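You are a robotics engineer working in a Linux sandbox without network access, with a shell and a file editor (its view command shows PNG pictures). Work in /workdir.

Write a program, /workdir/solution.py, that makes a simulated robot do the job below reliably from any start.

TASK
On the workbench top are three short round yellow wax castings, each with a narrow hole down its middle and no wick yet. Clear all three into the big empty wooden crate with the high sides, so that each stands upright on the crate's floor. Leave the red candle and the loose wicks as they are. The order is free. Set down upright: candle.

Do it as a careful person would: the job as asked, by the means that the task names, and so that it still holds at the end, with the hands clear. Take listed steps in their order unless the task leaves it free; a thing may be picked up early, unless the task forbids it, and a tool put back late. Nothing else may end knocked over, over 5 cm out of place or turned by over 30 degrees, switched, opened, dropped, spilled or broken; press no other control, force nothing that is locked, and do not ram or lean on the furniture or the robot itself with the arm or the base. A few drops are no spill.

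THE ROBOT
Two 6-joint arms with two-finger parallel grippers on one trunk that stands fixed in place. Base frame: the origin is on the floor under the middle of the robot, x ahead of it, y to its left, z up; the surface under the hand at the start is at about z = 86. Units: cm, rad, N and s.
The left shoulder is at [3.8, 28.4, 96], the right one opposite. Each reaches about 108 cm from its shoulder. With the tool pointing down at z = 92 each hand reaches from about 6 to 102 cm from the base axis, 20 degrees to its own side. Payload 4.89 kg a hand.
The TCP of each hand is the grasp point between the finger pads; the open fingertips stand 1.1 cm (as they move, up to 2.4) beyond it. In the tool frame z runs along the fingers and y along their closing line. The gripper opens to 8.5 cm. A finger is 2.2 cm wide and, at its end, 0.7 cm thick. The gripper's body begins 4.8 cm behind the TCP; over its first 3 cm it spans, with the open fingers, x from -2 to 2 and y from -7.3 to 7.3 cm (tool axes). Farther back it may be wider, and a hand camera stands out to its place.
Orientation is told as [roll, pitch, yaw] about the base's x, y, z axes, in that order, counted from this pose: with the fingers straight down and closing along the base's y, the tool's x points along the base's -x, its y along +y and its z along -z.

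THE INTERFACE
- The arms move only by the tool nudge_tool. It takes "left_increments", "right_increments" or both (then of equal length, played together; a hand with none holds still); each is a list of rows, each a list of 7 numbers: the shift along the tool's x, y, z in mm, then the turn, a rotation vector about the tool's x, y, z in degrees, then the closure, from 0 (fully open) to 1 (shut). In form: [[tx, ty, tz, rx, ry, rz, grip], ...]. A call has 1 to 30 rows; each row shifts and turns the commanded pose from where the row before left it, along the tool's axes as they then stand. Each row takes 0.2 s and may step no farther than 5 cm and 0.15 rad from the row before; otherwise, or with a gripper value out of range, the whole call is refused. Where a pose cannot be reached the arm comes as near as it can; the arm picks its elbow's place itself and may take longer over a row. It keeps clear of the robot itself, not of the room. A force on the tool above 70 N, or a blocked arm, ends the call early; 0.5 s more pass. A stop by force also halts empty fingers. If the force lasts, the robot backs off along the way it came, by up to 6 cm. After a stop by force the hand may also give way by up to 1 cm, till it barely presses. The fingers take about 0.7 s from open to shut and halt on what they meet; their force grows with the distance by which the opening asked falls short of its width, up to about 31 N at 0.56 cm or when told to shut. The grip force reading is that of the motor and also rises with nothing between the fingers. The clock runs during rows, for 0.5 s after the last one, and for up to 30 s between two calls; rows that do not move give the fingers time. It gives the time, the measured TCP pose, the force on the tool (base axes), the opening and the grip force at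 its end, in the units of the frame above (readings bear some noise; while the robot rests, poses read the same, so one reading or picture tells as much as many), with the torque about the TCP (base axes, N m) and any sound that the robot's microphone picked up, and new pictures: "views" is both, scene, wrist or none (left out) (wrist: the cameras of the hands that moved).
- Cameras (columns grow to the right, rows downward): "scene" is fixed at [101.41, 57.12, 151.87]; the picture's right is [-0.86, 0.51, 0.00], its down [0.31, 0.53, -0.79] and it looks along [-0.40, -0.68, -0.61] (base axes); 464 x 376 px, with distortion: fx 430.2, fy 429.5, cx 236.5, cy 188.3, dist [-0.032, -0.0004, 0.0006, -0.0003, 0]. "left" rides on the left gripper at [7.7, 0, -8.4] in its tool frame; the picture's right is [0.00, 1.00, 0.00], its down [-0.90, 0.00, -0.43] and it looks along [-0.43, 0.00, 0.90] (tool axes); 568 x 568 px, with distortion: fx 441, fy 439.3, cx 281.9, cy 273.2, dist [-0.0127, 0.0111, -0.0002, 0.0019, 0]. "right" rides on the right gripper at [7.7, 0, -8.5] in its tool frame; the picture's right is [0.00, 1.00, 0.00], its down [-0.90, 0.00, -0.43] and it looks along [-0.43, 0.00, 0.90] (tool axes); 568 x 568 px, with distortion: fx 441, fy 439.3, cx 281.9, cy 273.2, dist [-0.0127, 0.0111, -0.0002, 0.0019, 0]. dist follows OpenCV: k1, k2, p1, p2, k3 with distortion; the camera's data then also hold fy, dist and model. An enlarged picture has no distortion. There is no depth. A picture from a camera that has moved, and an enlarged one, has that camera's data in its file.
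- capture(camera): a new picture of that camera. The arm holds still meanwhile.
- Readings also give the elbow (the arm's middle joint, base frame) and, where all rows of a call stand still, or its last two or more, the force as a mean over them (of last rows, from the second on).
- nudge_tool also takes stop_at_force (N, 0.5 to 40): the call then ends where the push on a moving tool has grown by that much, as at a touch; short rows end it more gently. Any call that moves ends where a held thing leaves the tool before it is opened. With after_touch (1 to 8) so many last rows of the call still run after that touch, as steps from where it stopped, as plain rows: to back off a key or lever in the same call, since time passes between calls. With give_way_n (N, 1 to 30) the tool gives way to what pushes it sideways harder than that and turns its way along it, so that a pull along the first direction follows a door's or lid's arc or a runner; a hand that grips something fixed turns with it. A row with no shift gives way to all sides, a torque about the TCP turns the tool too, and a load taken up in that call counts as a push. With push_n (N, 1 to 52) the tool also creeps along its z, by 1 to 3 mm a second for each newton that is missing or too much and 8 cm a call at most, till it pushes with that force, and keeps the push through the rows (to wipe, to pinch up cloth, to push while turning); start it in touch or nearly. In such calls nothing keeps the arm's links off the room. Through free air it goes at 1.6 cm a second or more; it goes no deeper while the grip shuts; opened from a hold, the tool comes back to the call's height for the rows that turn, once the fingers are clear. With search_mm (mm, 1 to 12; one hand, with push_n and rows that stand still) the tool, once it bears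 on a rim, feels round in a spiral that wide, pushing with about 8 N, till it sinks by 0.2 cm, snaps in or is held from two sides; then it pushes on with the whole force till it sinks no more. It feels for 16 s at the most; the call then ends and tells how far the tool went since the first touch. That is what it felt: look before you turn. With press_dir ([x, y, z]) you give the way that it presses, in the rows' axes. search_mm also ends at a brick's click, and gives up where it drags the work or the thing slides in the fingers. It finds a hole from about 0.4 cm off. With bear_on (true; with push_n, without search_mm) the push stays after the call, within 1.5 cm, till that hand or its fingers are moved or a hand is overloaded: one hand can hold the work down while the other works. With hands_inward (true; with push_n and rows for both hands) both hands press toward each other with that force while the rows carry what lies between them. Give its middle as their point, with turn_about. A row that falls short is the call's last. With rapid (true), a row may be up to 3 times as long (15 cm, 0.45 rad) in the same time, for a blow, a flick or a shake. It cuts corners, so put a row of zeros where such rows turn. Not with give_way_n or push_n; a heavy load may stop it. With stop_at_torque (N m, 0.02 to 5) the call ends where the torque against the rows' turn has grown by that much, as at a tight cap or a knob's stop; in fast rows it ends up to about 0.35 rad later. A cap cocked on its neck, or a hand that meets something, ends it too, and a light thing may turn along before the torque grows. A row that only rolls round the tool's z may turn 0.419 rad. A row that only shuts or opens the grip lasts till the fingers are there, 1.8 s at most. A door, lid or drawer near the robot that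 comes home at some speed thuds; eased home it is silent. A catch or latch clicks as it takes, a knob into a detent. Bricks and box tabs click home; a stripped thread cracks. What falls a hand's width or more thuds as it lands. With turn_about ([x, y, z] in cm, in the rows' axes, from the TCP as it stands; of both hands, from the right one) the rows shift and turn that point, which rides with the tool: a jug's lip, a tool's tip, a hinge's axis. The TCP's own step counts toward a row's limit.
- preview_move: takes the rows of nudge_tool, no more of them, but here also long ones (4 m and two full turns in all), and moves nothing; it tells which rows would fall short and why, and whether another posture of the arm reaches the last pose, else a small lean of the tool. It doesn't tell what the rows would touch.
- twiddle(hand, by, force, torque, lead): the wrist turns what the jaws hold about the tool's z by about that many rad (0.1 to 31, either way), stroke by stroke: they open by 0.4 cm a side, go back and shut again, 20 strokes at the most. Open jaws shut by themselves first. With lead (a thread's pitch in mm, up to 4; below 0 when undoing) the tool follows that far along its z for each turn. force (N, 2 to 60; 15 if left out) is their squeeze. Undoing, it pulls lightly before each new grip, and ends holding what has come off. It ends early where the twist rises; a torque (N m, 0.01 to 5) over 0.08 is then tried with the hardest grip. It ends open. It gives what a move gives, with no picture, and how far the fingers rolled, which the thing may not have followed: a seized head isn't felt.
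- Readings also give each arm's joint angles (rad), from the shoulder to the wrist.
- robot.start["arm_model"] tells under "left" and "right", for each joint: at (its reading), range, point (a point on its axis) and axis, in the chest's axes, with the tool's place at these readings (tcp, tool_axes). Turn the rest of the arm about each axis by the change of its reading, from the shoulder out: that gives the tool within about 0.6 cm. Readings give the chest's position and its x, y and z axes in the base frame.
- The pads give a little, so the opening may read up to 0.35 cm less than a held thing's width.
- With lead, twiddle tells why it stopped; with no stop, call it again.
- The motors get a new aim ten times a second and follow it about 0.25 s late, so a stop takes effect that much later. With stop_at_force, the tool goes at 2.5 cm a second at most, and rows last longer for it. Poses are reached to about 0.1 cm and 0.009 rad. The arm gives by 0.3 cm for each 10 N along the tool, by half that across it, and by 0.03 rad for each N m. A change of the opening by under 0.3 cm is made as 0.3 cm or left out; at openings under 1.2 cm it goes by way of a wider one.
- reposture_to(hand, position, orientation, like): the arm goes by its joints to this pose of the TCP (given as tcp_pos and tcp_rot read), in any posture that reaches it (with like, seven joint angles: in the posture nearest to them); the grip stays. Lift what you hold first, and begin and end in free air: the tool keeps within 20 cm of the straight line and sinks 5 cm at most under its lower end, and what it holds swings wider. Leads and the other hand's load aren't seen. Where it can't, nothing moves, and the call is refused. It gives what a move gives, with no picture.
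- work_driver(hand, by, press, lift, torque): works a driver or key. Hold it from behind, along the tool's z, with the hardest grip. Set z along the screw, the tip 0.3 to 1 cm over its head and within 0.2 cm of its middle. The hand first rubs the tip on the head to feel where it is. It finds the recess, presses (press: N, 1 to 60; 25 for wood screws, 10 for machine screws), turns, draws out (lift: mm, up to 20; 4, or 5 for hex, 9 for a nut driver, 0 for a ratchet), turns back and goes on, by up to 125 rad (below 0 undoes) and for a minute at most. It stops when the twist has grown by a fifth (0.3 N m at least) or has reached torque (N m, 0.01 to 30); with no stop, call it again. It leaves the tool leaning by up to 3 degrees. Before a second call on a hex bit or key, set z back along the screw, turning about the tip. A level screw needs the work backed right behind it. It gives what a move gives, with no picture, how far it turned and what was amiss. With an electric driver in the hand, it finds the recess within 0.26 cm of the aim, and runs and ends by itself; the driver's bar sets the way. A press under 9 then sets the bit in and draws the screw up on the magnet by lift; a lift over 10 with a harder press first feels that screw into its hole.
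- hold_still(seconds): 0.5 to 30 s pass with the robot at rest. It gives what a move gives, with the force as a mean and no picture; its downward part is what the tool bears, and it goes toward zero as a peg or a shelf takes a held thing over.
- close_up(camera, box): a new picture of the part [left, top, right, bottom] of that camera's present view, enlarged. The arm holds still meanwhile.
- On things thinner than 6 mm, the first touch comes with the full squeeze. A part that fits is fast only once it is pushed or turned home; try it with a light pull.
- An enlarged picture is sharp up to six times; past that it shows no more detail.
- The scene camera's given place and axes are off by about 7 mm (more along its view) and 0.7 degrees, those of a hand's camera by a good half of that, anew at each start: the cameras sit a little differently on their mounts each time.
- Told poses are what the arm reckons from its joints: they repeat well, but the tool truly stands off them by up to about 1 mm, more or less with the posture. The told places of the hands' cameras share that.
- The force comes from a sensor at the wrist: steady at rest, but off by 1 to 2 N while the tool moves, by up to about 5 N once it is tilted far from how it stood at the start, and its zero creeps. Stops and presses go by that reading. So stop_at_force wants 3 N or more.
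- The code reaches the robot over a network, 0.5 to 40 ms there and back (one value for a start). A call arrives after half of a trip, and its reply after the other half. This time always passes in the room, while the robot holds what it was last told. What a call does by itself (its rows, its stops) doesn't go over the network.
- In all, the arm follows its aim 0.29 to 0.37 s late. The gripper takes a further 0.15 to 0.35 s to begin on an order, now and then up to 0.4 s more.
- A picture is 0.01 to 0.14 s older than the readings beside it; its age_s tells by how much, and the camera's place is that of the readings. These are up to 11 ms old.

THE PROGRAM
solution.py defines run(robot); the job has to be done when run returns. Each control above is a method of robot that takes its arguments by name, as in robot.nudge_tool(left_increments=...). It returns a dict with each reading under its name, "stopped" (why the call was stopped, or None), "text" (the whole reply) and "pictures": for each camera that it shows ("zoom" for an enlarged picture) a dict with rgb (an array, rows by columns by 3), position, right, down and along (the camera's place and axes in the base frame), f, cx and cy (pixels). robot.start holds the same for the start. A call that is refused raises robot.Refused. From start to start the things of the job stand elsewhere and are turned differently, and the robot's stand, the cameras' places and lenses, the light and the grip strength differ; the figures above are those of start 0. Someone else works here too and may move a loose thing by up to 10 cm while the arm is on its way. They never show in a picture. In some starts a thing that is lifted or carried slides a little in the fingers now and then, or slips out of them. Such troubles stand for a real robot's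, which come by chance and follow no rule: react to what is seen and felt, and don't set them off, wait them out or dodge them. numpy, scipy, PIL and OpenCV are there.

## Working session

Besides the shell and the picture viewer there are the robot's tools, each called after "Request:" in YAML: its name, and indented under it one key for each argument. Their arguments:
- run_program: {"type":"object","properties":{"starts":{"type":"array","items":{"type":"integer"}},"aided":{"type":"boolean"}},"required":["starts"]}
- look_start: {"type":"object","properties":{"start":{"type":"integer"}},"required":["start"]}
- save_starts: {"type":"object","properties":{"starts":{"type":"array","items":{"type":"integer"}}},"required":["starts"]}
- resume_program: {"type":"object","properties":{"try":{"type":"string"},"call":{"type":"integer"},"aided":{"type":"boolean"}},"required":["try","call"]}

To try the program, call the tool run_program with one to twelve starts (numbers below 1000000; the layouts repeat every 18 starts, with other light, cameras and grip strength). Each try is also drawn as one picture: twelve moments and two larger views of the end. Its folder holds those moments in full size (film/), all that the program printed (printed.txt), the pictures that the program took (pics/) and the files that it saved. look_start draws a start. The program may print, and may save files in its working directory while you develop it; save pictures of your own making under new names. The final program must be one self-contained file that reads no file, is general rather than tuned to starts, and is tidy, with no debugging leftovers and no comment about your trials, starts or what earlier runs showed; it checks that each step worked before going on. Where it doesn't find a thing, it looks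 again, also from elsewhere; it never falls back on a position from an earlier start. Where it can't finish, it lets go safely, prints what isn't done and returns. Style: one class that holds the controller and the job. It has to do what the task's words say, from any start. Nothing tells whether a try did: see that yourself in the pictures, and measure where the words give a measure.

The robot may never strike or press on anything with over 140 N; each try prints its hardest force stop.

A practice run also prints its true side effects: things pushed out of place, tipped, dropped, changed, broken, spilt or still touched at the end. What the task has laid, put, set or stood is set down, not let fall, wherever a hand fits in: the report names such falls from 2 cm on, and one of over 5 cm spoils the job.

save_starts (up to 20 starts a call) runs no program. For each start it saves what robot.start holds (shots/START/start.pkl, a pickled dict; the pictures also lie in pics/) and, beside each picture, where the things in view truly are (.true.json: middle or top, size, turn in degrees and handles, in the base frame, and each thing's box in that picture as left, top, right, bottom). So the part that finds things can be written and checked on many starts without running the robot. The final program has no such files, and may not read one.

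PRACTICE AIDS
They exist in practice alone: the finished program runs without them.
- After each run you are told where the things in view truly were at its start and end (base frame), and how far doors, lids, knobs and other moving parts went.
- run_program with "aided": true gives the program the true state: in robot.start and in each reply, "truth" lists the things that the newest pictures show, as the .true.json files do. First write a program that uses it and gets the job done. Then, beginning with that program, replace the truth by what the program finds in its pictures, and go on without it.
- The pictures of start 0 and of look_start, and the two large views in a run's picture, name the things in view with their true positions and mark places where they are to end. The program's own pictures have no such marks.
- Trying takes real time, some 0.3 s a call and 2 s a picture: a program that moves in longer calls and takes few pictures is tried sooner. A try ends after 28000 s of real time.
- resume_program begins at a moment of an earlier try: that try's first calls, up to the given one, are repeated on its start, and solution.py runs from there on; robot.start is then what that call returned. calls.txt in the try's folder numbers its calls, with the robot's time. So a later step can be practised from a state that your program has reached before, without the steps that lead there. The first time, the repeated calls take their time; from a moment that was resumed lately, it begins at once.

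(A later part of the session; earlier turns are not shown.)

Request:
run_program:
  starts: [0,5,6,8]

```text
start 0: the program ran to its end; ended at 369 s after 256 calls; force stops 0; side effects: blank tipped; blank was dropped, not set down; picture: runs/006_start0/film.png
truly, at the start (base frame, cm): unwicked candle middle [96.8, 8.0, 89.0], turned -90.0 degrees; wax crate top [44.3, 4.1, 86.3], turned 90.0 degrees; unwicked candle middle [96.4, 2.4, 89.0], turned -59.0 degrees; unwicked candle middle [95.4, -4.9, 89.0], turned -18.0 degrees; kitchen scale tare button middle [64.1, -40.1, 87.9], slid to -0.0 (shut 0.0, open 0.2); wicked tealight cup middle [66.9, -12.3, 87.3], turned -90.0 degrees; nail middle [67.7, 10.8, 90.2], turned -90.0 degrees; kitchen scale middle [73.0, -35.0, 86.9], turned -93.0 degrees; wax crate middle [44.3, 4.1, 89.5], turned 90.0 degrees; wicked tealight cup middle [66.5, -6.5, 87.3], turned -90.0 degrees; nail middle [67.7, 5.2, 90.2], turned -90.0 degrees; wicked tealight cup middle [73.1, -12.3, 87.3], turned -90.0 degrees; nail middle [73.3, 10.8, 90.2], turned -90.0 degrees; silicone candle mould middle [70.5, 8.0, 89.4], turned -90.0 degrees; wicked tealight cup middle [72.7, -6.5, 87.3], turned -90.0 degrees; nail middle [73.3, 5.2, 90.2], turned -90.0 degrees
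truly, at the end (base frame, cm): unwicked candle middle [96.8, 8.0, 89.0], turned -90.0 degrees; wax crate top [44.3, 4.1, 86.3], turned 90.0 degrees; unwicked candle middle [93.9, 0.6, 89.0], turned -18.0 degrees; wooden tray middle [94.0, 1.0, 86.7], turned -92.0 degrees; waxed wick middle [91.8, -2.5, 86.5], turned 1.0 degrees; waxed wick middle [91.8, 4.5, 86.5], turned -9.0 degrees; waxed wick middle [89.8, -2.5, 86.5], turned 6.0 degrees; waxed wick middle [89.8, 4.5, 86.5], turned -4.0 degrees; red candle middle [95.0, 20.0, 89.2], turned -90.0 degrees; nail middle [73.3, 5.2, 90.2], turned -90.0 degrees; lighter trigger middle [92.8, -20.0, 88.4], slid to -0.0 (shut 0.0, open 0.5); long gas lighter middle [94.5, -20.0, 87.0], turned -90.0 degrees; nail middle [73.3, 10.8, 90.2], turned -90.0 degrees; wicked tealight cup middle [72.7, -6.5, 87.3], turned -90.0 degrees; silicone candle mould middle [70.5, 8.0, 89.4], turned -90.0 degrees; wicked tealight cup middle [73.1, -12.3, 87.3], turned -90.0 degrees
truly, parts that move: kitchen scale tare button slides from 0 (shut) to 2 (open) mm: -0 at the start, -0 to -0 on the way, -0 at the end; second mould cavity slides from 0 (shut) to 0 (open) mm: -0 at the start, -0 to -0 on the way, -0 at the end; first mould cavity slides from 0 (shut) to 0 (open) mm: -0 at the start, -0 to -0 on the way, -0 at the end; fourth mould cavity slides from 0 (shut) to 0 (open) mm: -0 at the start, -0 to -0 on the way, -0 at the end; third mould cavity slides from 0 (shut) to 0 (open) mm: -0 at the start, -0 to -0 on the way, -0 at the end; lighter trigger slides from 0 (shut) to 5 (open) mm: -0 at the start, -0 to -0 on the way, -0 at the end; thermometer on-off key slides from 0 (shut) to 1 (open) mm: -0 at the start, -0 to -0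 on the way, -0 at the end; thermometer unit key slides from 0 (shut) to 1 (open) mm: -0 at the start, -0 to -0 on the way, -0 at the end
Looking again: the casting did not come to rest on the floor.
Looking again: the casting did not come to rest on the floor.
Looking again: the crate was not found.
Looking again: the crate was not found.
Looking again: the crate was not found.
Looking again: the casting slipped out of the fingers.
Looking again: the casting slipped out of the fingers.
Looking again: the casting did not come to rest on the floor.
Not done: 3 of the 3 castings not set upright in the crate.

start 5: the program ran to its end; ended at 238 s after 183 calls; force stops 2, the hardest at 86 N; side effects: none; picture: runs/006_start5/film.png
truly, at the start (base frame, cm): unwicked candle middle [81.8, 3.0, 89.0], turned -90.0 degrees; wax crate top [32.2, -14.6, 86.3], turned -95.0 degrees; unwicked candle middle [81.4, -2.6, 89.0], turned -59.0 degrees; unwicked candle middle [82.5, -11.8, 89.0], turned 3.0 degrees; kitchen scale middle [58.0, -40.0, 86.9], turned -93.0 degrees; wicked tealight cup middle [58.1, -17.3, 87.3], turned -90.0 degrees; nail middle [52.7, 5.8, 90.2], turned -90.0 degrees; long gas lighter middle [79.5, -25.0, 87.0], turned -90.0 degrees; lighter trigger middle [77.8, -25.0, 88.4], slid to -0.0 (shut 0.0, open 0.5); wicked tealight cup middle [51.9, -17.3, 87.3], turned -90.0 degrees; nail middle [52.7, 0.2, 90.2], turned -90.0 degrees; nail middle [58.3, 5.8, 90.2], turned -90.0 degrees; kitchen scale tare button middle [49.1, -45.1, 87.9], slid to -0.0 (shut 0.0, open 0.2); silicone candle mould middle [55.5, 3.0, 89.4], turned -90.0 degrees; nail middle [58.3, 0.2, 90.2], turned -90.0 degrees; wicked tealight cup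 middle [57.7, -11.5, 87.3], turned -90.0 degrees
truly, at the end (base frame, cm): unwicked candle middle [34.4, -19.0, 89.0], turned 19.0 degrees; wax crate top [33.0, -14.8, 86.3], turned -92.0 degrees; unwicked candle middle [33.0, -9.0, 89.0], turned 17.0 degrees; unwicked candle middle [28.6, -12.9, 89.0], turned -70.0 degrees; wax crate middle [33.0, -14.8, 89.5], turned -92.0 degrees; nail middle [52.7, 5.8, 90.2], turned -90.0 degrees; nail middle [52.7, 0.2, 90.2], turned -90.0 degrees; nail middle [58.3, 5.8, 90.2], turned -90.0 degrees; wicked tealight cup middle [51.5, -11.5, 87.3], turned -90.0 degrees; silicone candle mould middle [55.5, 3.0, 89.4], turned -90.0 degrees; wicked tealight cup middle [51.9, -17.3, 87.3], turned -90.0 degrees; first mould cavity middle [52.7, 5.8, 87.1], slid to -0.0 (shut 0.0, open 0.0); nail middle [58.3, 0.2, 90.2], turned -90.0 degrees; second mould cavity middle [52.7, 0.2, 87.1], slid to -0.0 (shut 0.0, open 0.0); third mould cavity middle [58.3, 5.8, 87.1], slid to -0.0 (shut 0.0, open 0.0); wicked tealight cup middle [57.7, -11.5, 87.3], turned -90.0 degrees
truly, parts that move: lighter trigger slides from 0 (shut) to 5 (open) mm: -0 at the start, -0 to -0 on the way, -0 at the end; kitchen scale tare button slides from 0 (shut) to 2 (open) mm: -0 at the start, -0 to -0 on the way, -0 at the end; first mould cavity slides from 0 (shut) to 0 (open) mm: -0 at the start, -0 to -0 on the way, -0 at the end; second mould cavity slides from 0 (shut) to 0 (open) mm: -0 at the start, -0 to -0 on the way, -0 at the end; third mould cavity slides from 0 (shut) to 0 (open) mm: -0 at the start, -0 to -0 on the way, -0 at the end; fourth mould cavity slides from 0 (shut) to 0 (open) mm: -0 at the start, -0 to -0 on the way, -0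 at the end; dial turns from 0 (shut) to 355 (open) degrees: 0 at the start, 0 to 0 on the way, 0 at the end
Looking again: stopped in row 11 (right hand): the arm was blocked; the commanded pose is now the measured one.
Looking again: the casting slipped out of the fingers.
Looking again: stopped in row 12 (left hand): the force on the tool passed its limit at 84 N (the readings are from after the stop) (hand on the other arm); the commanded pose is now the measured one.
Looking again: stopped in row 4 (left hand): the force on the tool passed its limit at 86 N (the readings are from after the stop) (hand on the other arm); the commanded pose is now the measured one.
Looking again: the casting slipped out of the fingers.
All three castings stand upright in the crate.

start 6: the program ran to its end; ended at 108 s after 80 calls; force stops 0; side effects: none; picture: runs/006_start6/film.png
truly, at the start (base frame, cm): unwicked candle middle [81.8, 13.0, 89.0], turned -90.0 degrees; unwicked candle middle [81.4, 7.4, 89.0], turned -59.0 degrees; unwicked candle middle [80.0, -2.1, 89.0], turned -67.0 degrees; nail middle [52.7, 15.8, 90.2], turned -90.0 degrees; nail middle [58.3, 15.8, 90.2], turned -90.0 degrees; nail middle [52.7, 10.2, 90.2], turned -90.0 degrees; silicone candle mould middle [55.5, 13.0, 89.4], turned -90.0 degrees; first mould cavity middle [52.7, 15.8, 87.1], slid to -0.0 (shut 0.0, open 0.0); kitchen scale middle [58.0, -30.0, 86.9], turned -93.0 degrees; nail middle [58.3, 10.2, 90.2], turned -90.0 degrees; third mould cavity middle [58.3, 15.8, 87.1], slid to -0.0 (shut 0.0, open 0.0); second mould cavity middle [52.7, 10.2, 87.1], slid to -0.0 (shut 0.0, open 0.0); wicked tealight cup middle [58.1, -7.3, 87.3], turned -90.0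 degrees; wicked tealight cup middle [51.9, -7.3, 87.3], turned -90.0 degrees; kitchen scale tare button middle [49.1, -35.1, 87.9], slid to -0.0 (shut 0.0, open 0.2); long gas lighter middle [79.5, -15.0, 87.0], turned -90.0 degrees
truly, at the end (base frame, cm): unwicked candle middle [33.9, 7.6, 89.0], turned -43.0 degrees; wax crate top [31.7, 2.1, 86.3], turned -111.0 degrees; unwicked candle middle [28.5, -1.0, 89.0], turned 16.0 degrees; unwicked candle middle [32.5, -6.8, 89.0], turned -138.0 degrees; wax crate middle [31.7, 2.1, 89.5], turned -111.0 degrees; nail middle [52.7, 10.2, 90.2], turned -90.0 degrees; enamel saucepan middle [60.6, 59.5, 90.4], turned 52.0 degrees; nail middle [52.7, 15.8, 90.2], turned -90.0 degrees; wicked tealight cup middle [51.5, -1.5, 87.3], turned -90.0 degrees; second mould cavity middle [52.7, 10.2, 87.1], slid to -0.0 (shut 0.0, open 0.0); silicone candle mould middle [55.5, 13.0, 89.4], turned -90.0 degrees; nail middle [58.3, 10.2, 90.2], turned -90.0 degrees; wicked tealight cup middle [51.9, -7.3, 87.3], turned -90.0 degrees; first mould cavity middle [52.7, 15.8, 87.1], slid to -0.0 (shut 0.0, open 0.0); nail middle [58.3, 15.8, 90.2], turned -90.0 degrees; wicked tealight cup middle [57.7, -1.5, 87.3], turned -90.0 degrees
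truly, parts that move: first mould cavity slides from 0 (shut) to 0 (open) mm: -0 at the start, -0 to -0 on the way, -0 at the end; third mould cavity slides from 0 (shut) to 0 (open) mm: -0 at the start, -0 to -0 on the way, -0 at the end; second mould cavity slides from 0 (shut) to 0 (open) mm: -0 at the start, -0 to -0 on the way, -0 at the end; kitchen scale tare button slides from 0 (shut) to 2 (open) mm: -0 at the start, -0 to -0 on the way, -0 at the end; lighter trigger slides from 0 (shut) to 5 (open) mm: -0 at the start, -0 to -0 on the way, -0 at the end; fourth mould cavity slides from 0 (shut) to 0 (open) mm: -0 at the start, -0 to -0 on the way, -0 at the end
All three castings stand upright in the crate.

start 8: the program ran to its end; ended at 570 s after 423 calls; force stops 0; side effects: blank tipped; blank was dropped, not set down; picture: runs/006_start8/film.png
truly, at the start (base frame, cm): unwicked candle middle [91.8, 8.0, 89.0], turned -90.0 degrees; wax crate top [43.6, -4.3, 86.3], turned -91.0 degrees; unwicked candle middle [91.4, 2.4, 89.0], turned -59.0 degrees; unwicked candle middle [91.5, -3.9, 89.0], turned 179.0 degrees; nail middle [62.7, 10.8, 90.2], turned -90.0 degrees; nail middle [62.7, 5.2, 90.2], turned -90.0 degrees; nail middle [68.3, 10.8, 90.2], turned -90.0 degrees; silicone candle mould middle [65.5, 8.0, 89.4], turned -90.0 degrees; first mould cavity middle [62.7, 10.8, 87.1], slid to -0.0 (shut 0.0, open 0.0); second mould cavity middle [62.7, 5.2, 87.1], slid to -0.0 (shut 0.0, open 0.0); kitchen scale tare button middle [59.1, -40.1, 87.9], slid to -0.0 (shut 0.0, open 0.2); wicked tealight cup middle [61.9, -12.3, 87.3], turned -90.0 degrees; wax crate middle [43.6, -4.3, 89.5], turned -91.0 degrees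; kitchen scale middle [68.0, -35.0, 86.9], turned -93.0 degrees; wicked tealight cup middle [61.5, -6.5, 87.3], turned -90.0 degrees; wicked tealight cup middle [68.1, -12.3, 87.3], turned -90.0 degrees
truly, at the end (base frame, cm): unwicked candle middle [42.4, 24.1, 87.9], turned 110.0 degrees; wax crate top [43.6, -3.9, 86.3], turned -90.0 degrees; unwicked candle middle [43.7, 4.0, 89.0], turned -26.0 degrees; unwicked candle middle [43.5, -6.1, 89.0], turned -134.0 degrees; silicone candle mould middle [65.5, 8.0, 89.4], turned -90.0 degrees; nail middle [68.3, 10.8, 90.2], turned -90.0 degrees; wax crate middle [43.6, -3.9, 89.5], turned -90.0 degrees; enamel saucepan middle [70.6, 54.5, 90.4], turned 52.0 degrees; wicked tealight cup middle [61.5, -6.5, 87.3], turned -90.0 degrees; wicked tealight cup middle [67.7, -6.5, 87.3], turned -90.0 degrees; battery cap middle [82.1, 33.2, 87.0], turned 167.0 degrees; wicked tealight cup middle [61.9, -12.3, 87.3], turned -90.0 degrees; probe thermometer middle [77.5, 37.8, 86.6], turned 167.0 degrees; thermometer on-off key middle [83.6, 34.1, 87.1], slid to -0.0 (shut 0.0, open 0.1)
truly, parts that move: first mould cavity slides from 0 (shut) to 0 (open) mm: -0 at the start, -0 to -0 on the way, -0 at the end; second mould cavity slides from 0 (shut) to 0 (open) mm: -0 at the start, -0 to -0 on the way, -0 at the end; kitchen scale tare button slides from 0 (shut) to 2 (open) mm: -0 at the start, -0 to -0 on the way, -0 at the end; fourth mould cavity slides from 0 (shut) to 0 (open) mm: -0 at the start, -0 to -0 on the way, -0 at the end; third mould cavity slides from 0 (shut) to 0 (open) mm: -0 at the start, -0 to -0 on the way, -0 at the end; lighter trigger slides from 0 (shut) to 5 (open) mm: -0 at the start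, -0 to -0 on the way, -0 at the end; thermometer unit key slides from 0 (shut) to 1 (open) mm: -0 at the start, -0 to -0 on the way, -0 at the end; packing drawer slides from 0 (shut) to 380 (open) mm: 0 at the start, 0 to 0 on the way, 0 at the end
Looking again: the casting did not come to rest on the floor.
Looking again: the crate was not found.
Looking again: the casting slipped out of the fingers.
Looking again: the fallen casting has moved.
Looking again: the casting did not come to rest on the floor.
Looking again: the casting did not stay as it was set down.
Looking again: the casting slipped out of the fingers.
Looking again: the fallen casting has moved.
Looking again: the casting did not come to rest on the floor.
Looking again: the casting did not come to rest on the floor.
Looking again: the casting slipped out of the fingers.
Looking again: the casting did not come to rest on the floor.
Not done: 1 of the 3 castings not set upright in the crate.
```

```bash
cd /workdir/runs; head -60 006_start0/log.txt | cut -c1-260
```

```text
SURVEY
  go right [56.2, -24.2, 114.8, -0.0, -0.0] at [56.2, -24.2, 114.8, -0.0, -0.0] F [0.0, 0.0, 0.0] op 8.53   t 0.0
  go right [40.0, -52.0, 118.0, -90.0, 23.0] at [40.0, -52.0, 118.0, -90.0, 23.0] F [0.7, -1.0, -1.7] op 8.53   t 3.5
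  go right [40.0, -52.0, 118.0, -90.0, 23.0] at [40.0, -52.0, 118.0, -90.0, 23.0] F [0.7, -1.0, -1.7] op 8.53   t 3.5
  go left [51.9, 21.1, 117.2, 0.0, 0.0] at [51.9, 21.1, 117.2, 0.0, 0.0] F [-0.1, 0.7, -0.2] op 8.53   t 3.5
  jaws 8.5 8.53 0.0 [-0.1, 0.7, -0.2]
  go left [51.9, 21.1, 117.2, 0.0, 0.0] at [51.9, 21.1, 117.2, 0.0, 0.0] F [-0.1, 0.7, -0.2] op 8.53   t 3.5
  go left [42.3, 0.0, 119.4, -0.0, 20.0] at [42.3, 0.0, 119.4, 0.0, 20.0] F [0.5, 0.4, 0.6] op 8.53   t 5.7
  go left [42.3, 0.0, 119.4, -0.0, 20.0] at [42.3, 0.0, 119.4, 0.0, 20.0] F [0.5, 0.4, 0.6] op 8.53   t 5.7
 LOOK 0 []  [([44.3, 4.1], 89, [1.13, 0.89])]
  go left [42.3, 0.0, 119.4, 0.0, 20.0] at [42.3, 0.0, 119.4, 0.0, 20.0] F [0.5, 0.4, 0.6] op 8.53   t 5.7
  jaws 8.5 8.53 0.0 [0.5, 0.4, 0.6]
  go left [42.3, 0.0, 119.4, 0.0, 20.0] at [42.3, 0.0, 119.4, 0.0, 20.0] F [0.5, 0.4, 0.6] op 8.53   t 5.7
  go left [64.8, 3.3, 115.4, 50.0, 20.0] at [64.8, 3.3, 115.5, 50.0, 20.0] F [0.8, -0.1, -0.2] op 8.53   t 8.3
  go left [64.8, 3.3, 115.4, 50.0, 20.0] at [64.7, 3.3, 115.4, 50.0, 20.0] F [0.4, 0.2, -0.6] op 8.53   t 9.2
 LOOK 1 []  [([44.3, 4.1], 89, [1.13, 0.89])]
  go left [64.7, 3.3, 115.4, 50.0, 20.0] at [64.7, 3.3, 115.4, 50.0, 20.0] F [0.4, 0.2, -0.6] op 8.53   t 9.2
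  jaws 8.5 8.53 0.0 [0.4, 0.2, -0.6]
  go left [64.7, 3.3, 115.4, 50.0, 20.0] at [64.7, 3.3, 115.4, 50.0, 20.0] F [0.4, 0.2, -0.6] op 8.53   t 9.2
  go left [83.2, 3.3, 109.4, 130.0, 20.0] at [83.3, 3.3, 109.5, 130.0, 20.0] F [0.3, 0.2, 0.1] op 8.53   t 12.6
  go left [83.2, 3.3, 109.4, 130.0, 20.0] at [83.2, 3.4, 109.4, 130.0, 20.0] F [0.3, 0.1, -0.2] op 8.53   t 13.4
 LOOK 2 [([96.8, 8.1, 89.0], [0.0, 0.0, 1.0], 'K', '*'), ([96.6, 2.6, 89.0], [0.0, 0.0, 1.0], 'K', '*'), ([95.4, -4.8, 89.0], [0.0, 0.0, 1.0], 'K', '*')]  [([44.3, 4.1], 89, [1.13, 0.89]), ([94.3, 1.3], 88, [1.34, 1.0])]
PICK left [95.3, -4.5, 90.2, 110.0, 45.0] 5.8 merit 1.34 leeway [1.19]
  go left [83.2, 3.4, 109.4, 130.0, 20.0] at [83.2, 3.4, 109.4, 130.0, 20.0] F [0.3, 0.1, -0.2] op 8.53   t 13.4
  jaws 5.8 5.83 0.0 [0.3, 0.6, -0.5]
  go left [83.2, 3.4, 109.4, 130.0, 20.0] at [83.2, 3.4, 109.4, 130.0, 20.0] F [0.3, 0.6, -0.5] op 5.83   t 15.8
  go left [92.2, 4.2, 101.7, 110.0, 45.0] at [92.2, 4.2, 101.6, 110.0, 45.0] F [0.5, 1.7, -0.5] op 5.83   t 17.6
  go left [92.2, 4.2, 101.7, 110.0, 45.0] at [92.2, 4.2, 101.6, 110.0, 45.0] F [0.5, 1.7, -0.5] op 5.83   t 17.6
 LOOK 3 [([96.8, 8.1, 89.0], [0.0, 0.0, 1.0], 'K', '*'), ([96.4, 2.5, 89.0], [0.0, 0.0, 1.0], 'K', '*'), ([95.4, -5.0, 89.0], [0.0, 0.0, 1.0], 'K', '*')]  
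  go left [92.2, 4.2, 101.6, 110.0, 45.0] at [92.2, 4.2, 101.6, 110.0, 45.0] F [0.5, 1.7, -0.5] op 5.83   t 17.6
  go left [95.2, -4.7, 99.1, 110.0, 45.0] at [95.2, -4.8, 99.0, 110.0, 45.0] F [-0.1, 1.2, -0.7] op 5.83   t 19.3
  go left [95.3, -4.8, 95.2, 110.0, 45.0] at [95.2, -4.8, 95.2, 110.0, 45.0] F [0.5, 0.6, -1.4] op 5.83   t 20.4
 LOOK 4 [([96.8, 8.1, 89.0], [0.0, 0.0, 1.0], 'K', ''), ([96.4, 2.5, 89.0], [0.0, 0.0, 1.0], 'K', ''), ([95.4, -4.9, 89.0], [0.0, 0.0, 1.0], 'K', '*')]  
  go left [95.3, -4.6, 90.2, 110.0, 45.0] at [95.3, -4.6, 90.2, 110.0, 45.0] F [1.1, 1.6, -0.5] op 5.83   t 23.2
 LOOK 5 [([96.8, 8.1, 89.0], [0.0, 0.0, 1.0], 'K', ''), ([96.4, 2.5, 89.0], [0.0, 0.0, 1.0], 'K', ''), ([95.4, -4.9, 89.0], [0.0, 0.0, 1.0], 'K', '*')]  
  jaws 0 3.67 30.8 [0.8, 1.7, -0.5]
DELIVER
  go left [94.8, -4.4, 100.8, 110.0, 45.0] at [94.7, -4.4, 100.8, 110.0, 45.0] F [-0.1, 1.2, -2.3] op 3.67   t 26.8
 LOOK 6 [([96.8, 8.1, 89.0], [0.0, 0.0, 1.0], 'K', ''), ([96.4, 2.5, 89.0], [0.0, 0.0, 1.0], 'K', '')] ('held', [-0.6, -0.0, 1.1], [0.7, -0.0, -0.72]) 
  go left [94.7, -4.4, 100.8, 110.0, 45.0] at [94.7, -4.4, 100.8, 110.0, 45.0] F [-0.1, 1.2, -2.3] op 3.67   t 26.8
  go left [42.3, 2.5, 100.8, 80.0, 45.0] at [42.4, 2.5, 100.9, 80.0, 45.0] F [0.1, 0.0, -1.3] op 3.67   t 31.6
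  go left [42.3, 2.5, 100.8, 80.0, 45.0] at [42.4, 2.5, 100.8, 80.0, 45.0] F [-0.1, 0.9, -1.9] op 3.67   t 32.4
 LOOK 7 [([96.8, 8.1, 89.0], [0.0, 0.0, 1.0], 'K', ''), ([96.4, 2.5, 89.0], [0.0, 0.0, 1.0], 'K', '')] ('held', [-2.0, -0.0, 3.5], [0.7, -0.0, -0.71]) 
  cratecheck [0.34, 0.18, 0.01] [1.23, 0.34]
SET [42.5, 5.3, 92.9, 80.0, 45.0] leeway [2.17]
  go left [42.4, 2.5, 103.5, 80.0, 45.0] at [42.3, 2.5, 103.6, 80.0, 45.0] F [-0.1, 0.7, -1.8] op 3.67   t 33.6
  go left [42.5, 5.3, 103.5, 80.0, 45.0] at [42.5, 5.3, 103.4, 80.0, 46.0] F [-0.5, 0.9, -1.9] op 3.67   t 34.5
  go left [42.5, 5.3, 96.4, 80.0, 45.0] at [42.4, 5.3, 96.4, 80.0, 45.0] F [-0.5, 0.9, -0.9] op 3.67   t 35.7
  go left [42.5, 5.3, 91.4, 80.0, 45.0] at [42.4, 5.2, 91.4, 80.0, 45.0] F [-0.5, 0.0, -2.1] op 3.67   t 39.7
 LOOK 8 [([96.8, 8.1, 89.0], [0.0, 0.0, 1.0], 'K', ''), ([96.4, 2.5, 89.0], [0.0, 0.0, 1.0], 'K', '')] ('held', [-2.3, -0.0, 4.3], [0.7, -0.0, -0.71]) 
  go left [42.5, 5.3, 91.4, 80.0, 45.0] at [42.6, 5.3, 91.4, 80.0, 45.0] F [-0.9, 0.1, -2.3] op 3.67   t 40.7
 LOOK 9 [([96.8, 8.1, 89.0], [0.0, 0.0, 1.0], 'K', ''), ([96.4, 2.5, 89.0], [0.0, 0.0, 1.0], 'K', '')] ('held', [-2.6, -0.0, 4.6], [0.7, -0.0, -0.71]) 
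  go left [42.5, 5.3, 91.4, 80.0, 45.0] at [42.4, 5.3, 91.3, 80.0, 45.0] F [0.2, 0.0, -1.9] op 3.67   t 41.7
 LOOK 10 [([96.8, 8.1, 89.0], [0.0, 0.0, 1.0], 'K', ''), ([96.4, 2.5, 89.0], [0.0, 0.0, 1.0], 'K', '')] ('held', [-2.4, -0.0, 4.3], [0.7, -0.0, -0.71]) 
PRINT Looking again: the casting did not come to rest on the floor.
SURVEY
  go left [42.4, 5.3, 104.3, 80.0, 45.0] at [42.4, 5.2, 104.4, 80.0, 45.0] F [-0.1, 0.5, -2.4] op 3.67   t 43.5
  go left [38.6, 5.2, 119.4, 100.0, 20.0] at [38.6, 5.2, 119.4, 100.0, 20.0] F [0.1, 0.6, -0.9] op 3.67   t 45.4
  go left [38.6, 5.2, 119.4, 100.0, 20.0] at [38.6, 5.2, 119.4, 100.0, 20.0] F [0.6, 1.2, -1.2] op 3.67   t 46.2
 LOOK 11 [([96.8, 8.1, 89.0], [0.0, 0.0, 1.0], 'K', ''), ([96.4, 2.5, 89.0], [0.0, 0.0, 1.0], 'K', '')] ('held', [-2.4, -0.0, 4.3], [0.7, -0.0, -0.71]) [([44.4, 5.0], 89, [0.97, 0.73])]
```

```bash
cd /workdir/runs; grep -n -B7 -A1 "PRINT Look" 006_start5/log.txt | cut -c1-230 | head -60
```

```text
1-SURVEY
2-  go right [61.2, -30.5, 111.4, 0.0, 0.0] at [61.2, -30.5, 111.4, 0.0, 0.0] F [0.0, 0.0, 0.0] op 8.52   t 0.0
3-  go right [40.0, -52.0, 118.0, -90.0, 23.0] at [44.7, -47.2, 116.1, -63.0, 16.0] F [0.7, -0.9, 0.8] op 8.52 stopped in row 11 (right hand): the arm was blocked; the commanded pose is now the measured one  t 2.9
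4:PRINT Looking again: stopped in row 11 (right hand): the arm was blocked; the commanded pose is now the measured one.
5-SURVEY
--
65-  go right [81.2, -2.7, 95.3, -130.0, 25.0] at [81.2, -2.6, 95.2, -130.0, 25.0] F [-0.2, -1.5, 1.8] op 5.88   t 50.8
66- LOOK 11 [([81.8, 3.1, 89.0], [0.0, 0.0, 1.0], 'K', '*'), ([82.3, -11.8, 89.0], [0.0, 0.0, 1.0], 'K', ''), ([81.3, -2.6, 89.0], [0.0, 0.0, 1.0], 'K', '*')]  
67-  go right [81.2, -2.8, 90.3, -130.0, 25.0] at [81.2, -2.7, 90.3, -130.0, 25.0] F [0.5, -1.6, 1.8] op 5.88   t 53.6
68- LOOK 12 [([81.8, 2.9, 89.0], [0.0, 0.0, 1.0], 'K', '*'), ([82.3, -11.8, 89.0], [0.0, 0.0, 1.0], 'K', ''), ([81.4, -2.6, 89.0], [0.0, 0.0, 1.0], 'K', '*')]  
69-  jaws 0 3.67 39.0 [0.2, -1.2, 1.6]
70-DELIVER
71-  go right [81.2, -2.7, 100.9, -130.0, 25.0] at [81.2, -2.7, 100.8, -130.0, 25.0] F [0.8, -1.9, 0.6] op 0.0 stopped in row 4 (right hand): the held thing left the tool; the commanded pose is now the measured one  t 56.5
72:PRINT Looking again: the casting slipped out of the fingers.
73-SURVEY
--
89-  go right [82.1, -8.8, 109.4, -100.0, 20.0] at [82.2, -8.8, 109.4, -100.0, 20.0] F [0.4, -0.8, 0.4] op 8.47   t 67.7
90-  go right [82.1, -8.8, 109.4, -100.0, 20.0] at [82.1, -8.9, 109.4, -100.0, 20.0] F [0.7, -2.2, 1.4] op 8.47   t 68.5
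91- LOOK 15 [([81.7, 3.1, 89.0], [0.0, 0.0, 1.0], 'K', '*'), ([82.5, -11.8, 89.0], [0.0, 0.0, 1.0], 'K', '*'), ([81.5, -2.8, 89.0], [0.0, 0.0, 1.0], '?', '*')]  [([78.9, -3.8], 88, [1.28, 1.0])]
92-  go right [82.1, -8.9, 109.4, -100.0, 20.0] at [82.1, -8.9, 109.4, -100.0, 20.0] F [0.7, -2.2, 1.4] op 8.47   t 68.5
93-  jaws 8.5 8.47 0.1 [0.7, -2.2, 1.4]
94-  go right [82.1, -8.9, 109.4, -100.0, 20.0] at [82.1, -8.9, 109.4, -100.0, 20.0] F [0.7, -2.2, 1.4] op 8.47   t 68.5
95-  go right [34.3, 18.1, 117.4, -100.0, 20.0] at [52.8, 7.6, 113.8, -96.0, 22.0] F [5.9, -3.2, -0.8] op 8.4 stopped in row 12 (left hand): the force on the tool passed its limit at 84 N (the readings are from after the stop) (ha
96:PRINT Looking again: stopped in row 12 (left hand): the force on the tool passed its limit at 84 N (the readings are from after the stop) (hand on the other arm); the commanded pose is now the measured one.
97-SURVEY
98-  go right [52.8, 7.6, 113.8, -96.0, 22.0] at [52.8, 7.6, 113.8, -96.0, 22.0] F [5.9, -3.2, -0.8] op 8.4 stopped in row 12 (left hand): the force on the tool passed its limit at 84 N (the readings are from after the stop) (hand
99-  jaws 8.5 8.4 0.0 [5.9, -3.2, -0.8]
100-  go right [52.8, 7.6, 113.8, -96.0, 22.0] at [52.8, 7.6, 113.8, -96.0, 22.0] F [5.9, -3.2, -0.8] op 8.4 stopped in row 12 (left hand): the force on the tool passed its limit at 84 N (the readings are from after the stop) (han
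101-  go right [35.4, -10.2, 119.4, -80.0, 20.0] at [50.0, 3.8, 115.1, -95.0, 19.0] F [4.2, -1.2, 1.9] op 8.45 stopped in row 4 (left hand): the force on the tool passed its limit at 86 N (the readings are from after the stop) (ha
102:PRINT Looking again: stopped in row 4 (left hand): the force on the tool passed its limit at 86 N (the readings are from after the stop) (hand on the other arm); the commanded pose is now the measured one.
103-SURVEY
--
236-  go right [82.6, -12.1, 95.8, -80.0, 25.0] at [82.6, -12.0, 95.8, -80.0, 25.0] F [0.9, -2.1, 1.4] op 5.8   t 177.7
237- LOOK 43 [([82.5, -11.9, 89.0], [0.0, 0.0, 1.0], 'K', '*'), ([33.0, -9.1, 89.0], [0.0, 0.0, 1.0], 'P', ''), ([34.3, -19.1, 89.0], [0.0, 0.0, 1.0], 'P', '')]  
238-  go right [82.6, -12.0, 90.8, -80.0, 25.0] at [82.6, -12.1, 90.7, -80.0, 25.0] F [0.3, -1.9, 1.0] op 5.8   t 180.5
239- LOOK 44 [([82.6, -11.8, 89.0], [0.0, 0.0, 1.0], 'K', '*'), ([33.0, -9.1, 89.0], [0.0, 0.0, 1.0], 'P', ''), ([34.3, -19.1, 89.0], [0.0, 0.0, 1.0], 'P', '')]  
240-  jaws 0 3.72 38.2 [0.3, -2.1, 1.1]
241-DELIVER
242-  go right [82.6, -12.1, 101.3, -80.0, 25.0] at [82.6, -12.1, 101.3, -80.0, 25.0] F [0.4, -1.9, 0.5] op 0.0 stopped in row 4 (right hand): the held thing left the tool; the commanded pose is now the measured one  t 183.5
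243:PRINT Looking again: the casting slipped out of the fingers.
244-SURVEY
```

View /workdir/runs/006_start5/film.png

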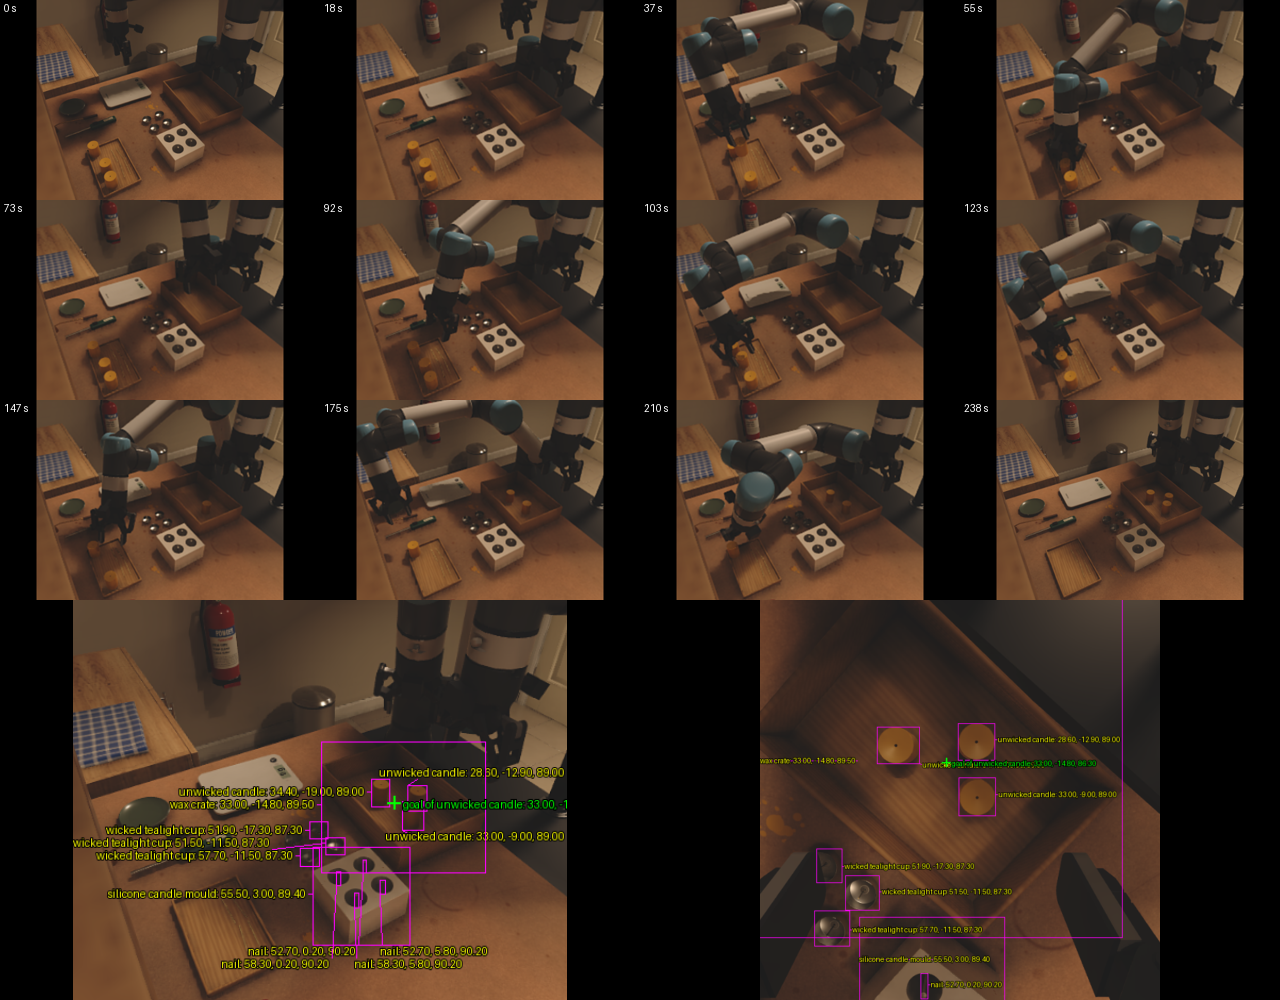

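```bash
cd /workdir/runs; grep -v "^  go\|^  jaws" 006_start8/log.txt | cut -c1-250 | sed 's/\[0.0, 0.0, 1.0\]/U/g' | head -90
```

```text
SURVEY
 LOOK 0 []  [([43.3, -4.3], 89, [1.11, 0.89])]
 LOOK 1 []  [([43.3, -4.3], 89, [1.11, 0.89])]
 LOOK 2 [([91.8, 2.4, 89.0], U, 'K', '*'), ([91.9, -4.0, 89.0], U, 'K', '*'), ([92.1, 8.0, 89.0], U, 'K', '*')]  [([43.3, -4.3], 89, [1.11, 0.89]), ([89.5, 1.0], 88, [1.32, 1.0])]
PICK left [92.0, 8.1, 90.2, 120.0, 30.0] 5.8 merit 1.63 leeway [0.92]
 LOOK 3 [([91.6, 2.2, 89.0], U, 'K', '*'), ([91.7, -4.2, 89.0], U, 'K', '*'), ([92.1, 7.9, 89.0], U, 'K', '*')]  
 LOOK 4 [([91.5, 2.3, 89.0], U, 'K', '*'), ([91.6, -4.1, 89.0], U, 'K', '*'), ([92.0, 8.0, 89.0], U, 'K', '*')]  
 LOOK 5 [([91.5, 2.3, 89.0], U, 'K', '*'), ([91.6, -4.1, 89.0], U, 'K', '*'), ([92.0, 7.9, 89.0], U, 'K', '*')]  
DELIVER
 LOOK 6 [([91.7, 2.3, 89.0], U, 'K', '*'), ([91.6, -4.1, 89.0], U, 'K', '*')] ('held', [-2.4, -0.0, 4.3], [0.56, -0.0, -0.83]) 
SET [91.7, 8.4, 93.9, 120.0, 35.0] leeway [1.75]
 LOOK 7 [([91.5, 2.3, 89.0], U, 'K', '*'), ([91.6, -4.1, 89.0], U, 'K', '*')] ('held', [-2.1, -0.0, 4.0], [0.54, 0.0, -0.84]) 
 LOOK 8 [([91.5, 2.2, 89.0], U, 'K', '*'), ([91.6, -4.1, 89.0], U, 'K', '*')] ('held', [-2.1, 0.0, 4.0], [0.54, 0.0, -0.84]) 
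 LOOK 9 [([91.5, 2.3, 89.0], U, 'K', '*'), ([91.6, -4.1, 89.0], U, 'K', '*')] ('held', [-2.1, 0.0, 3.7], [0.57, 0.0, -0.82]) 
PRINT Looking again: the casting did not come to rest on the floor.
SURVEY
 LOOK 10 [([91.5, 2.3, 89.0], U, 'K', ''), ([91.6, -4.1, 89.0], U, 'K', '')] ('held', [-1.9, 0.0, 4.3], [0.4, 0.0, -0.92]) []
 LOOK 11 [([91.5, 2.3, 89.0], U, 'K', ''), ([91.6, -4.1, 89.0], U, 'K', '')] ('held', [-2.1, 0.0, 3.9], [0.23, -0.0, -0.97]) []
 LOOK 12 [([91.7, 2.4, 89.0], U, 'K', '*'), ([91.8, -3.9, 89.0], U, 'K', '*')] ('held', [-1.6, 0.0, 3.7], [0.27, -0.0, -0.96]) [([89.4, 1.2], 88, [1.31, 0.8])]
 LOOK 13 [([91.7, 2.4, 89.0], U, 'K', ''), ([91.8, -3.9, 89.0], U, 'K', '')] ('held', [-1.8, -0.0, 4.0], [0.28, -0.0, -0.96]) [([89.4, 1.2], 88, [1.31, 0.8])]
 LOOK 14 [([91.7, 2.4, 89.0], U, 'K', ''), ([91.8, -3.9, 89.0], U, 'K', '')] ('held', [-1.9, -0.0, 4.0], [0.26, -0.0, -0.96]) [([89.4, 1.2], 88, [1.31, 0.8])]
 LOOK 15 [([91.7, 2.4, 89.0], U, 'K', ''), ([91.8, -3.9, 89.0], U, 'K', '')] ('held', [-1.6, -0.0, 3.7], [0.29, -0.0, -0.96]) [([89.4, 1.2], 88, [1.31, 0.8])]
 LOOK 16 [([91.7, 2.4, 89.0], U, 'K', ''), ([91.8, -3.9, 89.0], U, 'K', '')] ('held', [-1.6, -0.0, 3.1], [0.53, -0.0, -0.85]) [([89.4, 1.2], 88, [1.31, 0.8])]
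 LOOK 17 [([91.7, 2.4, 89.0], U, 'K', ''), ([91.8, -3.9, 89.0], U, 'K', '')] ('held', [-1.7, -0.0, 3.1], [0.55, -0.0, -0.83]) [([89.4, 1.2], 88, [1.31, 0.8])]
PRINT Looking again: the crate was not found.
SURVEY
 LOOK 18 [([91.7, 2.4, 89.0], U, 'K', ''), ([91.8, -3.9, 89.0], U, 'K', '')] ('held', [-0.8, -0.0, 2.9], [0.45, -0.0, -0.89]) []
 LOOK 19 [([91.7, 2.4, 89.0], U, 'K', ''), ([91.8, -3.9, 89.0], U, 'K', '')] ('held', [-1.6, -0.0, 3.5], [0.49, -0.0, -0.87]) []
 LOOK 20 [([91.7, 2.3, 89.0], U, 'K', '*'), ([91.9, -3.8, 89.0], U, 'K', '*')] ('held', [-1.3, -0.0, 3.9], [0.34, -0.0, -0.94]) [([89.5, 1.1], 88, [1.3, 0.75])]
 LOOK 21 [([91.7, 2.3, 89.0], U, 'K', ''), ([91.9, -3.8, 89.0], U, 'K', '')] ('held', [-1.7, -0.0, 4.5], [0.33, -0.0, -0.94]) [([89.5, 1.1], 88, [1.3, 0.75])]
 LOOK 22 [([91.7, 2.3, 89.0], U, 'K', ''), ([91.9, -3.8, 89.0], U, 'K', '')] ('held', [-1.7, -0.0, 4.5], [0.32, -0.0, -0.95]) [([89.5, 1.1], 88, [1.3, 0.75])]
 LOOK 23 [([91.7, 2.3, 89.0], U, 'K', '*'), ([91.9, -3.8, 89.0], U, 'K', '')] ('held', [-1.8, -0.0, 4.6], [0.32, -0.0, -0.95]) [([89.5, 1.1], 88, [1.3, 0.75])]
PRINT Looking again: the casting slipped out of the fingers.
SURVEY
 LOOK 24 [([91.7, 2.3, 89.0], U, 'K', ''), ([91.9, -3.8, 89.0], U, 'K', '')]  [([43.8, -4.5], 90, [1.11, 0.71])]
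 LOOK 25 [([91.7, 2.3, 89.0], U, 'K', '*'), ([91.6, -4.0, 88.6], U, 'K', '*'), ([58.0, -19.6, 87.8], [1.0, -0.1, 0.0], '?', '*')]  [([43.8, -4.5], 90, [1.11, 0.71])]
 LOOK 26 [([91.8, 2.3, 89.0], U, 'K', '*'), ([91.9, -4.0, 89.0], U, 'K', '*'), ([58.0, -19.6, 87.8], [1.0, -0.1, 0.0], '?', '')]  [([43.8, -4.5], 90, [1.11, 0.71]), ([89.5, 1.1], 88, [1.31, 1.0])]
 LOOK 27 [([91.8, 2.3, 89.0], U, 'K', ''), ([91.9, -4.0, 89.0], U, 'K', ''), ([58.0, -19.6, 87.8], [1.0, -0.1, 0.0], '?', '*')]  [([43.9, -4.5], 90, [1.07, 0.93]), ([89.5, 1.1], 88, [1.31, 1.0])]
FINDTOP [58.0, -19.6, 87.8] [1.0, -0.1, 0.0]
 LOOK 28 [([91.8, 2.3, 89.0], U, 'K', ''), ([91.9, -4.0, 89.0], U, 'K', '*'), ([58.0, -19.1, 87.8], [1.0, -0.3, 0.0], '?', '*')]  
  DEPTH 29 None facing -1.0
 LOOK 30 [([91.8, 2.3, 89.0], U, 'K', ''), ([91.9, -4.0, 89.0], U, 'K', ''), ([57.9, -19.2, 87.8], [1.0, -0.3, -0.0], '?', '*')]  
  DEPTH 31 -0.01730986342425121 facing 1.0
 LOOK 32 [([91.8, 2.3, 89.0], U, 'K', ''), ([91.9, -4.0, 89.0], U, 'K', ''), ([58.2, -18.6, 88.6], U, '?', '*')]  
PRINT Looking again: the fallen casting has moved.
SURVEY
 LOOK 33 [([91.8, 2.3, 89.0], U, 'K', ''), ([91.9, -4.0, 89.0], U, 'K', ''), ([58.2, -18.6, 88.6], U, '?', '')]  [([43.5, -4.4], 89, [1.13, 0.77])]
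 LOOK 34 [([91.4, 2.2, 89.0], U, 'K', '*'), ([91.4, -3.9, 89.0], U, 'K', '*'), ([58.0, -19.3, 87.8], [1.0, -0.2, 0.0], '?', '*')]  [([43.5, -4.4], 89, [1.13, 0.77]), ([88.9, 1.0], 87, [1.23, 0.82])]
 LOOK 35 [([91.5, 2.2, 89.0], U, 'K', '*'), ([91.5, -4.1, 89.0], U, 'K', '*'), ([58.0, -19.3, 87.8], [1.0, -0.2, 0.0], '?', '')]  [([43.5, -4.4], 89, [1.13, 0.77]), ([89.3, 0.8], 88, [1.26, 0.98])]
 LOOK 36 [([91.5, 2.2, 89.0], U, 'K', ''), ([91.5, -4.1, 89.0], U, 'K', ''), ([58.7, -19.4, 87.8], [1.0, -0.1, 0.0], '?', '*')]  [([43.7, -4.4], 89, [1.06, 0.93]), ([89.3, 0.8], 88, [1.26, 0.98])]
FINDTOP [58.7, -19.4, 87.8] [1.0, -0.1, 0.0]
 LOOK 37 [([91.5, 2.2, 89.0], U, 'K', ''), ([91.5, -4.1, 89.0], U, 'K', ''), ([57.9, -19.1, 87.8], [1.0, -0.2, -0.0], '?', '*')]  
  DEPTH 38 None facing -1.0
 LOOK 39 [([91.5, 2.2, 89.0], U, 'K', ''), ([91.5, -4.1, 89.0], U, 'K', ''), ([57.9, -19.1, 87.8], [1.0, -0.2, -0.0], '?', '*')]  
  DEPTH 40 -0.008834474895251342 facing 1.0
 LOOK 41 [([91.5, 2.2, 89.0], U, 'K', ''), ([91.5, -4.1, 89.0], U, 'K', ''), ([58.2, -19.1, 87.8], [1.0, -0.2, -0.0], '?', '*')]  
  DEPTH 42 None facing -1.0
 LOOK 43 [([91.5, 2.2, 89.0], U, 'K', ''), ([91.5, -4.1, 89.0], U, 'K', ''), ([58.0, -19.1, 87.8], [1.0, -0.2, -0.0], '?', '*')]  
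  DEPTH 44 -0.040657596854467654 facing 1.0
  top -> [-1.0, 0.2, 0.0]
PICK right [91.4, -4.3, 90.2, 220.0, 30.0] 5.8 merit 2.03 leeway [0.97]
 LOOK 45 [([91.6, 2.4, 89.0], U, 'K', '*'), ([91.6, -3.9, 89.0], U, 'K', '*'), ([58.0, -19.1, 87.8], [-1.0, 0.2, 0.0], 'K', '')]  
 LOOK 46 [([91.5, 2.4, 89.0], U, 'K', '*'), ([91.5, -3.9, 89.0], U, 'K', '*'), ([58.0, -19.1, 87.8], [-1.0, 0.2, 0.0], 'K', '')]  
 LOOK 47 [([91.5, 2.4, 89.0], U, 'K', '*'), ([91.6, -3.8, 89.0], U, 'K', '*'), ([58.0, -19.1, 87.8], [-1.0, 0.2, 0.0], 'K', '')]  
DELIVER
 LOOK 48 [([91.5, 2.4, 89.0], U, 'K', '*'), ([58.0, -19.1, 87.8], [-1.0, 0.2, 0.0], 'K', '')] ('held', [-0.6, 0.0, 1.5], [0.51, -0.0, -0.86]) 
 LOOK 49 [([91.5, 2.4, 89.0], U, 'K', ''), ([58.0, -19.1, 87.8], [-1.0, 0.2, 0.0], 'K', '')] ('held', [-0.5, -0.0, 1.5], [0.48, -0.0, -0.88]) 
  cratecheck [0.04, -0.13, 0.0] [1.23, 0.45]
SET [43.6, -6.7, 90.5, 260.0, 30.0] leeway [3.75]
 LOOK 50 [([91.5, 2.4, 89.0], U, 'K', ''), ([58.0, -19.1, 87.8], [-1.0, 0.2, 0.0], 'K', '')] ('held', [-0.5, -0.0, 1.5], [0.48, -0.0, -0.88]) 
 LOOK 51 [([91.5, 2.4, 89.0], U, 'K', ''), ([58.0, -19.1, 87.8], [-1.0, 0.2, 0.0], 'K', ''), ([43.6, -6.4, 89.0], U, 'P', '*')]  
PICK right [91.4, 2.2, 90.2, 230.0, 30.0] 5.8 merit 1.65 leeway [1.2]
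 LOOK 52 [([91.5, 2.4, 89.0], U, 'K', '*'), ([58.0, -19.1, 87.8], [-1.0, 0.2, 0.0], 'K', ''), ([43.6, -6.4, 89.0], U, 'P', '')]  
 LOOK 53 [([91.5, 2.4, 89.0], U, 'K', '*'), ([58.0, -19.1, 87.8], [-1.0, 0.2, 0.0], 'K', ''), ([43.6, -6.4, 89.0], U, 'P', '')]  
 LOOK 54 [([91.5, 2.5, 89.0], U, 'K', '*'), ([58.0, -19.1, 87.8], [-1.0, 0.2, 0.0], 'K', ''), ([43.6, -6.4, 89.0], U, 'P', '')]  
DELIVER
 LOOK 55 [([58.0, -19.1, 87.8], [-1.0, 0.2, 0.0], 'K', ''), ([43.6, -6.4, 89.0], U, 'P', '')] ('held', [-0.5, 0.0, 1.2], [0.53, 0.0, -0.85]) 
 LOOK 56 [([58.0, -19.1, 87.8], [-1.0, 0.2, 0.0], 'K', ''), ([43.6, -6.4, 89.0], U, 'P', '')] ('held', [-0.5, 0.0, 1.2], [0.49, 0.0, -0.87]) 
  cratecheck [-0.03, 0.08, -0.0] [1.24, 0.39]
SET [43.8, 3.5, 90.3, 260.0, 30.0] leeway [3.36]
 LOOK 57 [([58.0, -19.1, 87.8], [-1.0, 0.2, 0.0], 'K', ''), ([43.6, -6.4, 89.0], U, 'P', '')] ('held', [-0.5, 0.0, 1.2], [0.51, 0.0, -0.86]) 
 LOOK 58 [([58.0, -19.1, 87.8], [-1.0, 0.2, 0.0], 'K', ''), ([43.6, -6.4, 89.0], U, 'P', ''), ([43.9, 3.6, 89.0], U, 'P', '*')]  
PICK right [57.2, -18.9, 89.1, 347.0, -20.0] 5.8 merit -0.01 leeway [0.26]
 LOOK 59 [([58.0, -19.2, 87.8], [-1.0, 0.2, -0.0], 'K', '*'), ([43.6, -6.4, 89.0], U, 'P', ''), ([43.9, 3.6, 89.0], U, 'P', '')]  
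 LOOK 60 [([58.0, -19.2, 87.8], [-1.0, 0.2, -0.0], 'K', ''), ([43.6, -6.4, 89.0], U, 'P', ''), ([43.9, 3.6, 89.0], U, 'P', '')]  
 LOOK 61 [([58.0, -19.2, 87.8], [-1.0, 0.2, -0.0], 'K', ''), ([43.6, -6.4, 89.0], U, 'P', ''), ([43.9, 3.6, 89.0], U, 'P', '')]  
DELIVER
 LOOK 62 [([43.6, -6.4, 89.0], U, 'P', ''), ([43.9, 3.6, 89.0], U, 'P', '')] ('held', [-0.7, 0.0, 4.8], [0.64, -0.03, -0.77]) 
SET [59.9, -17.6, 92.8, 40.0, 40.0] leeway [1.77]
 LOOK 63 [([43.6, -6.4, 89.0], U, 'P', ''), ([43.9, 3.6, 89.0], U, 'P', '')] ('held', [-0.4, 0.0, 3.7], [0.65, -0.03, -0.76]) 
```

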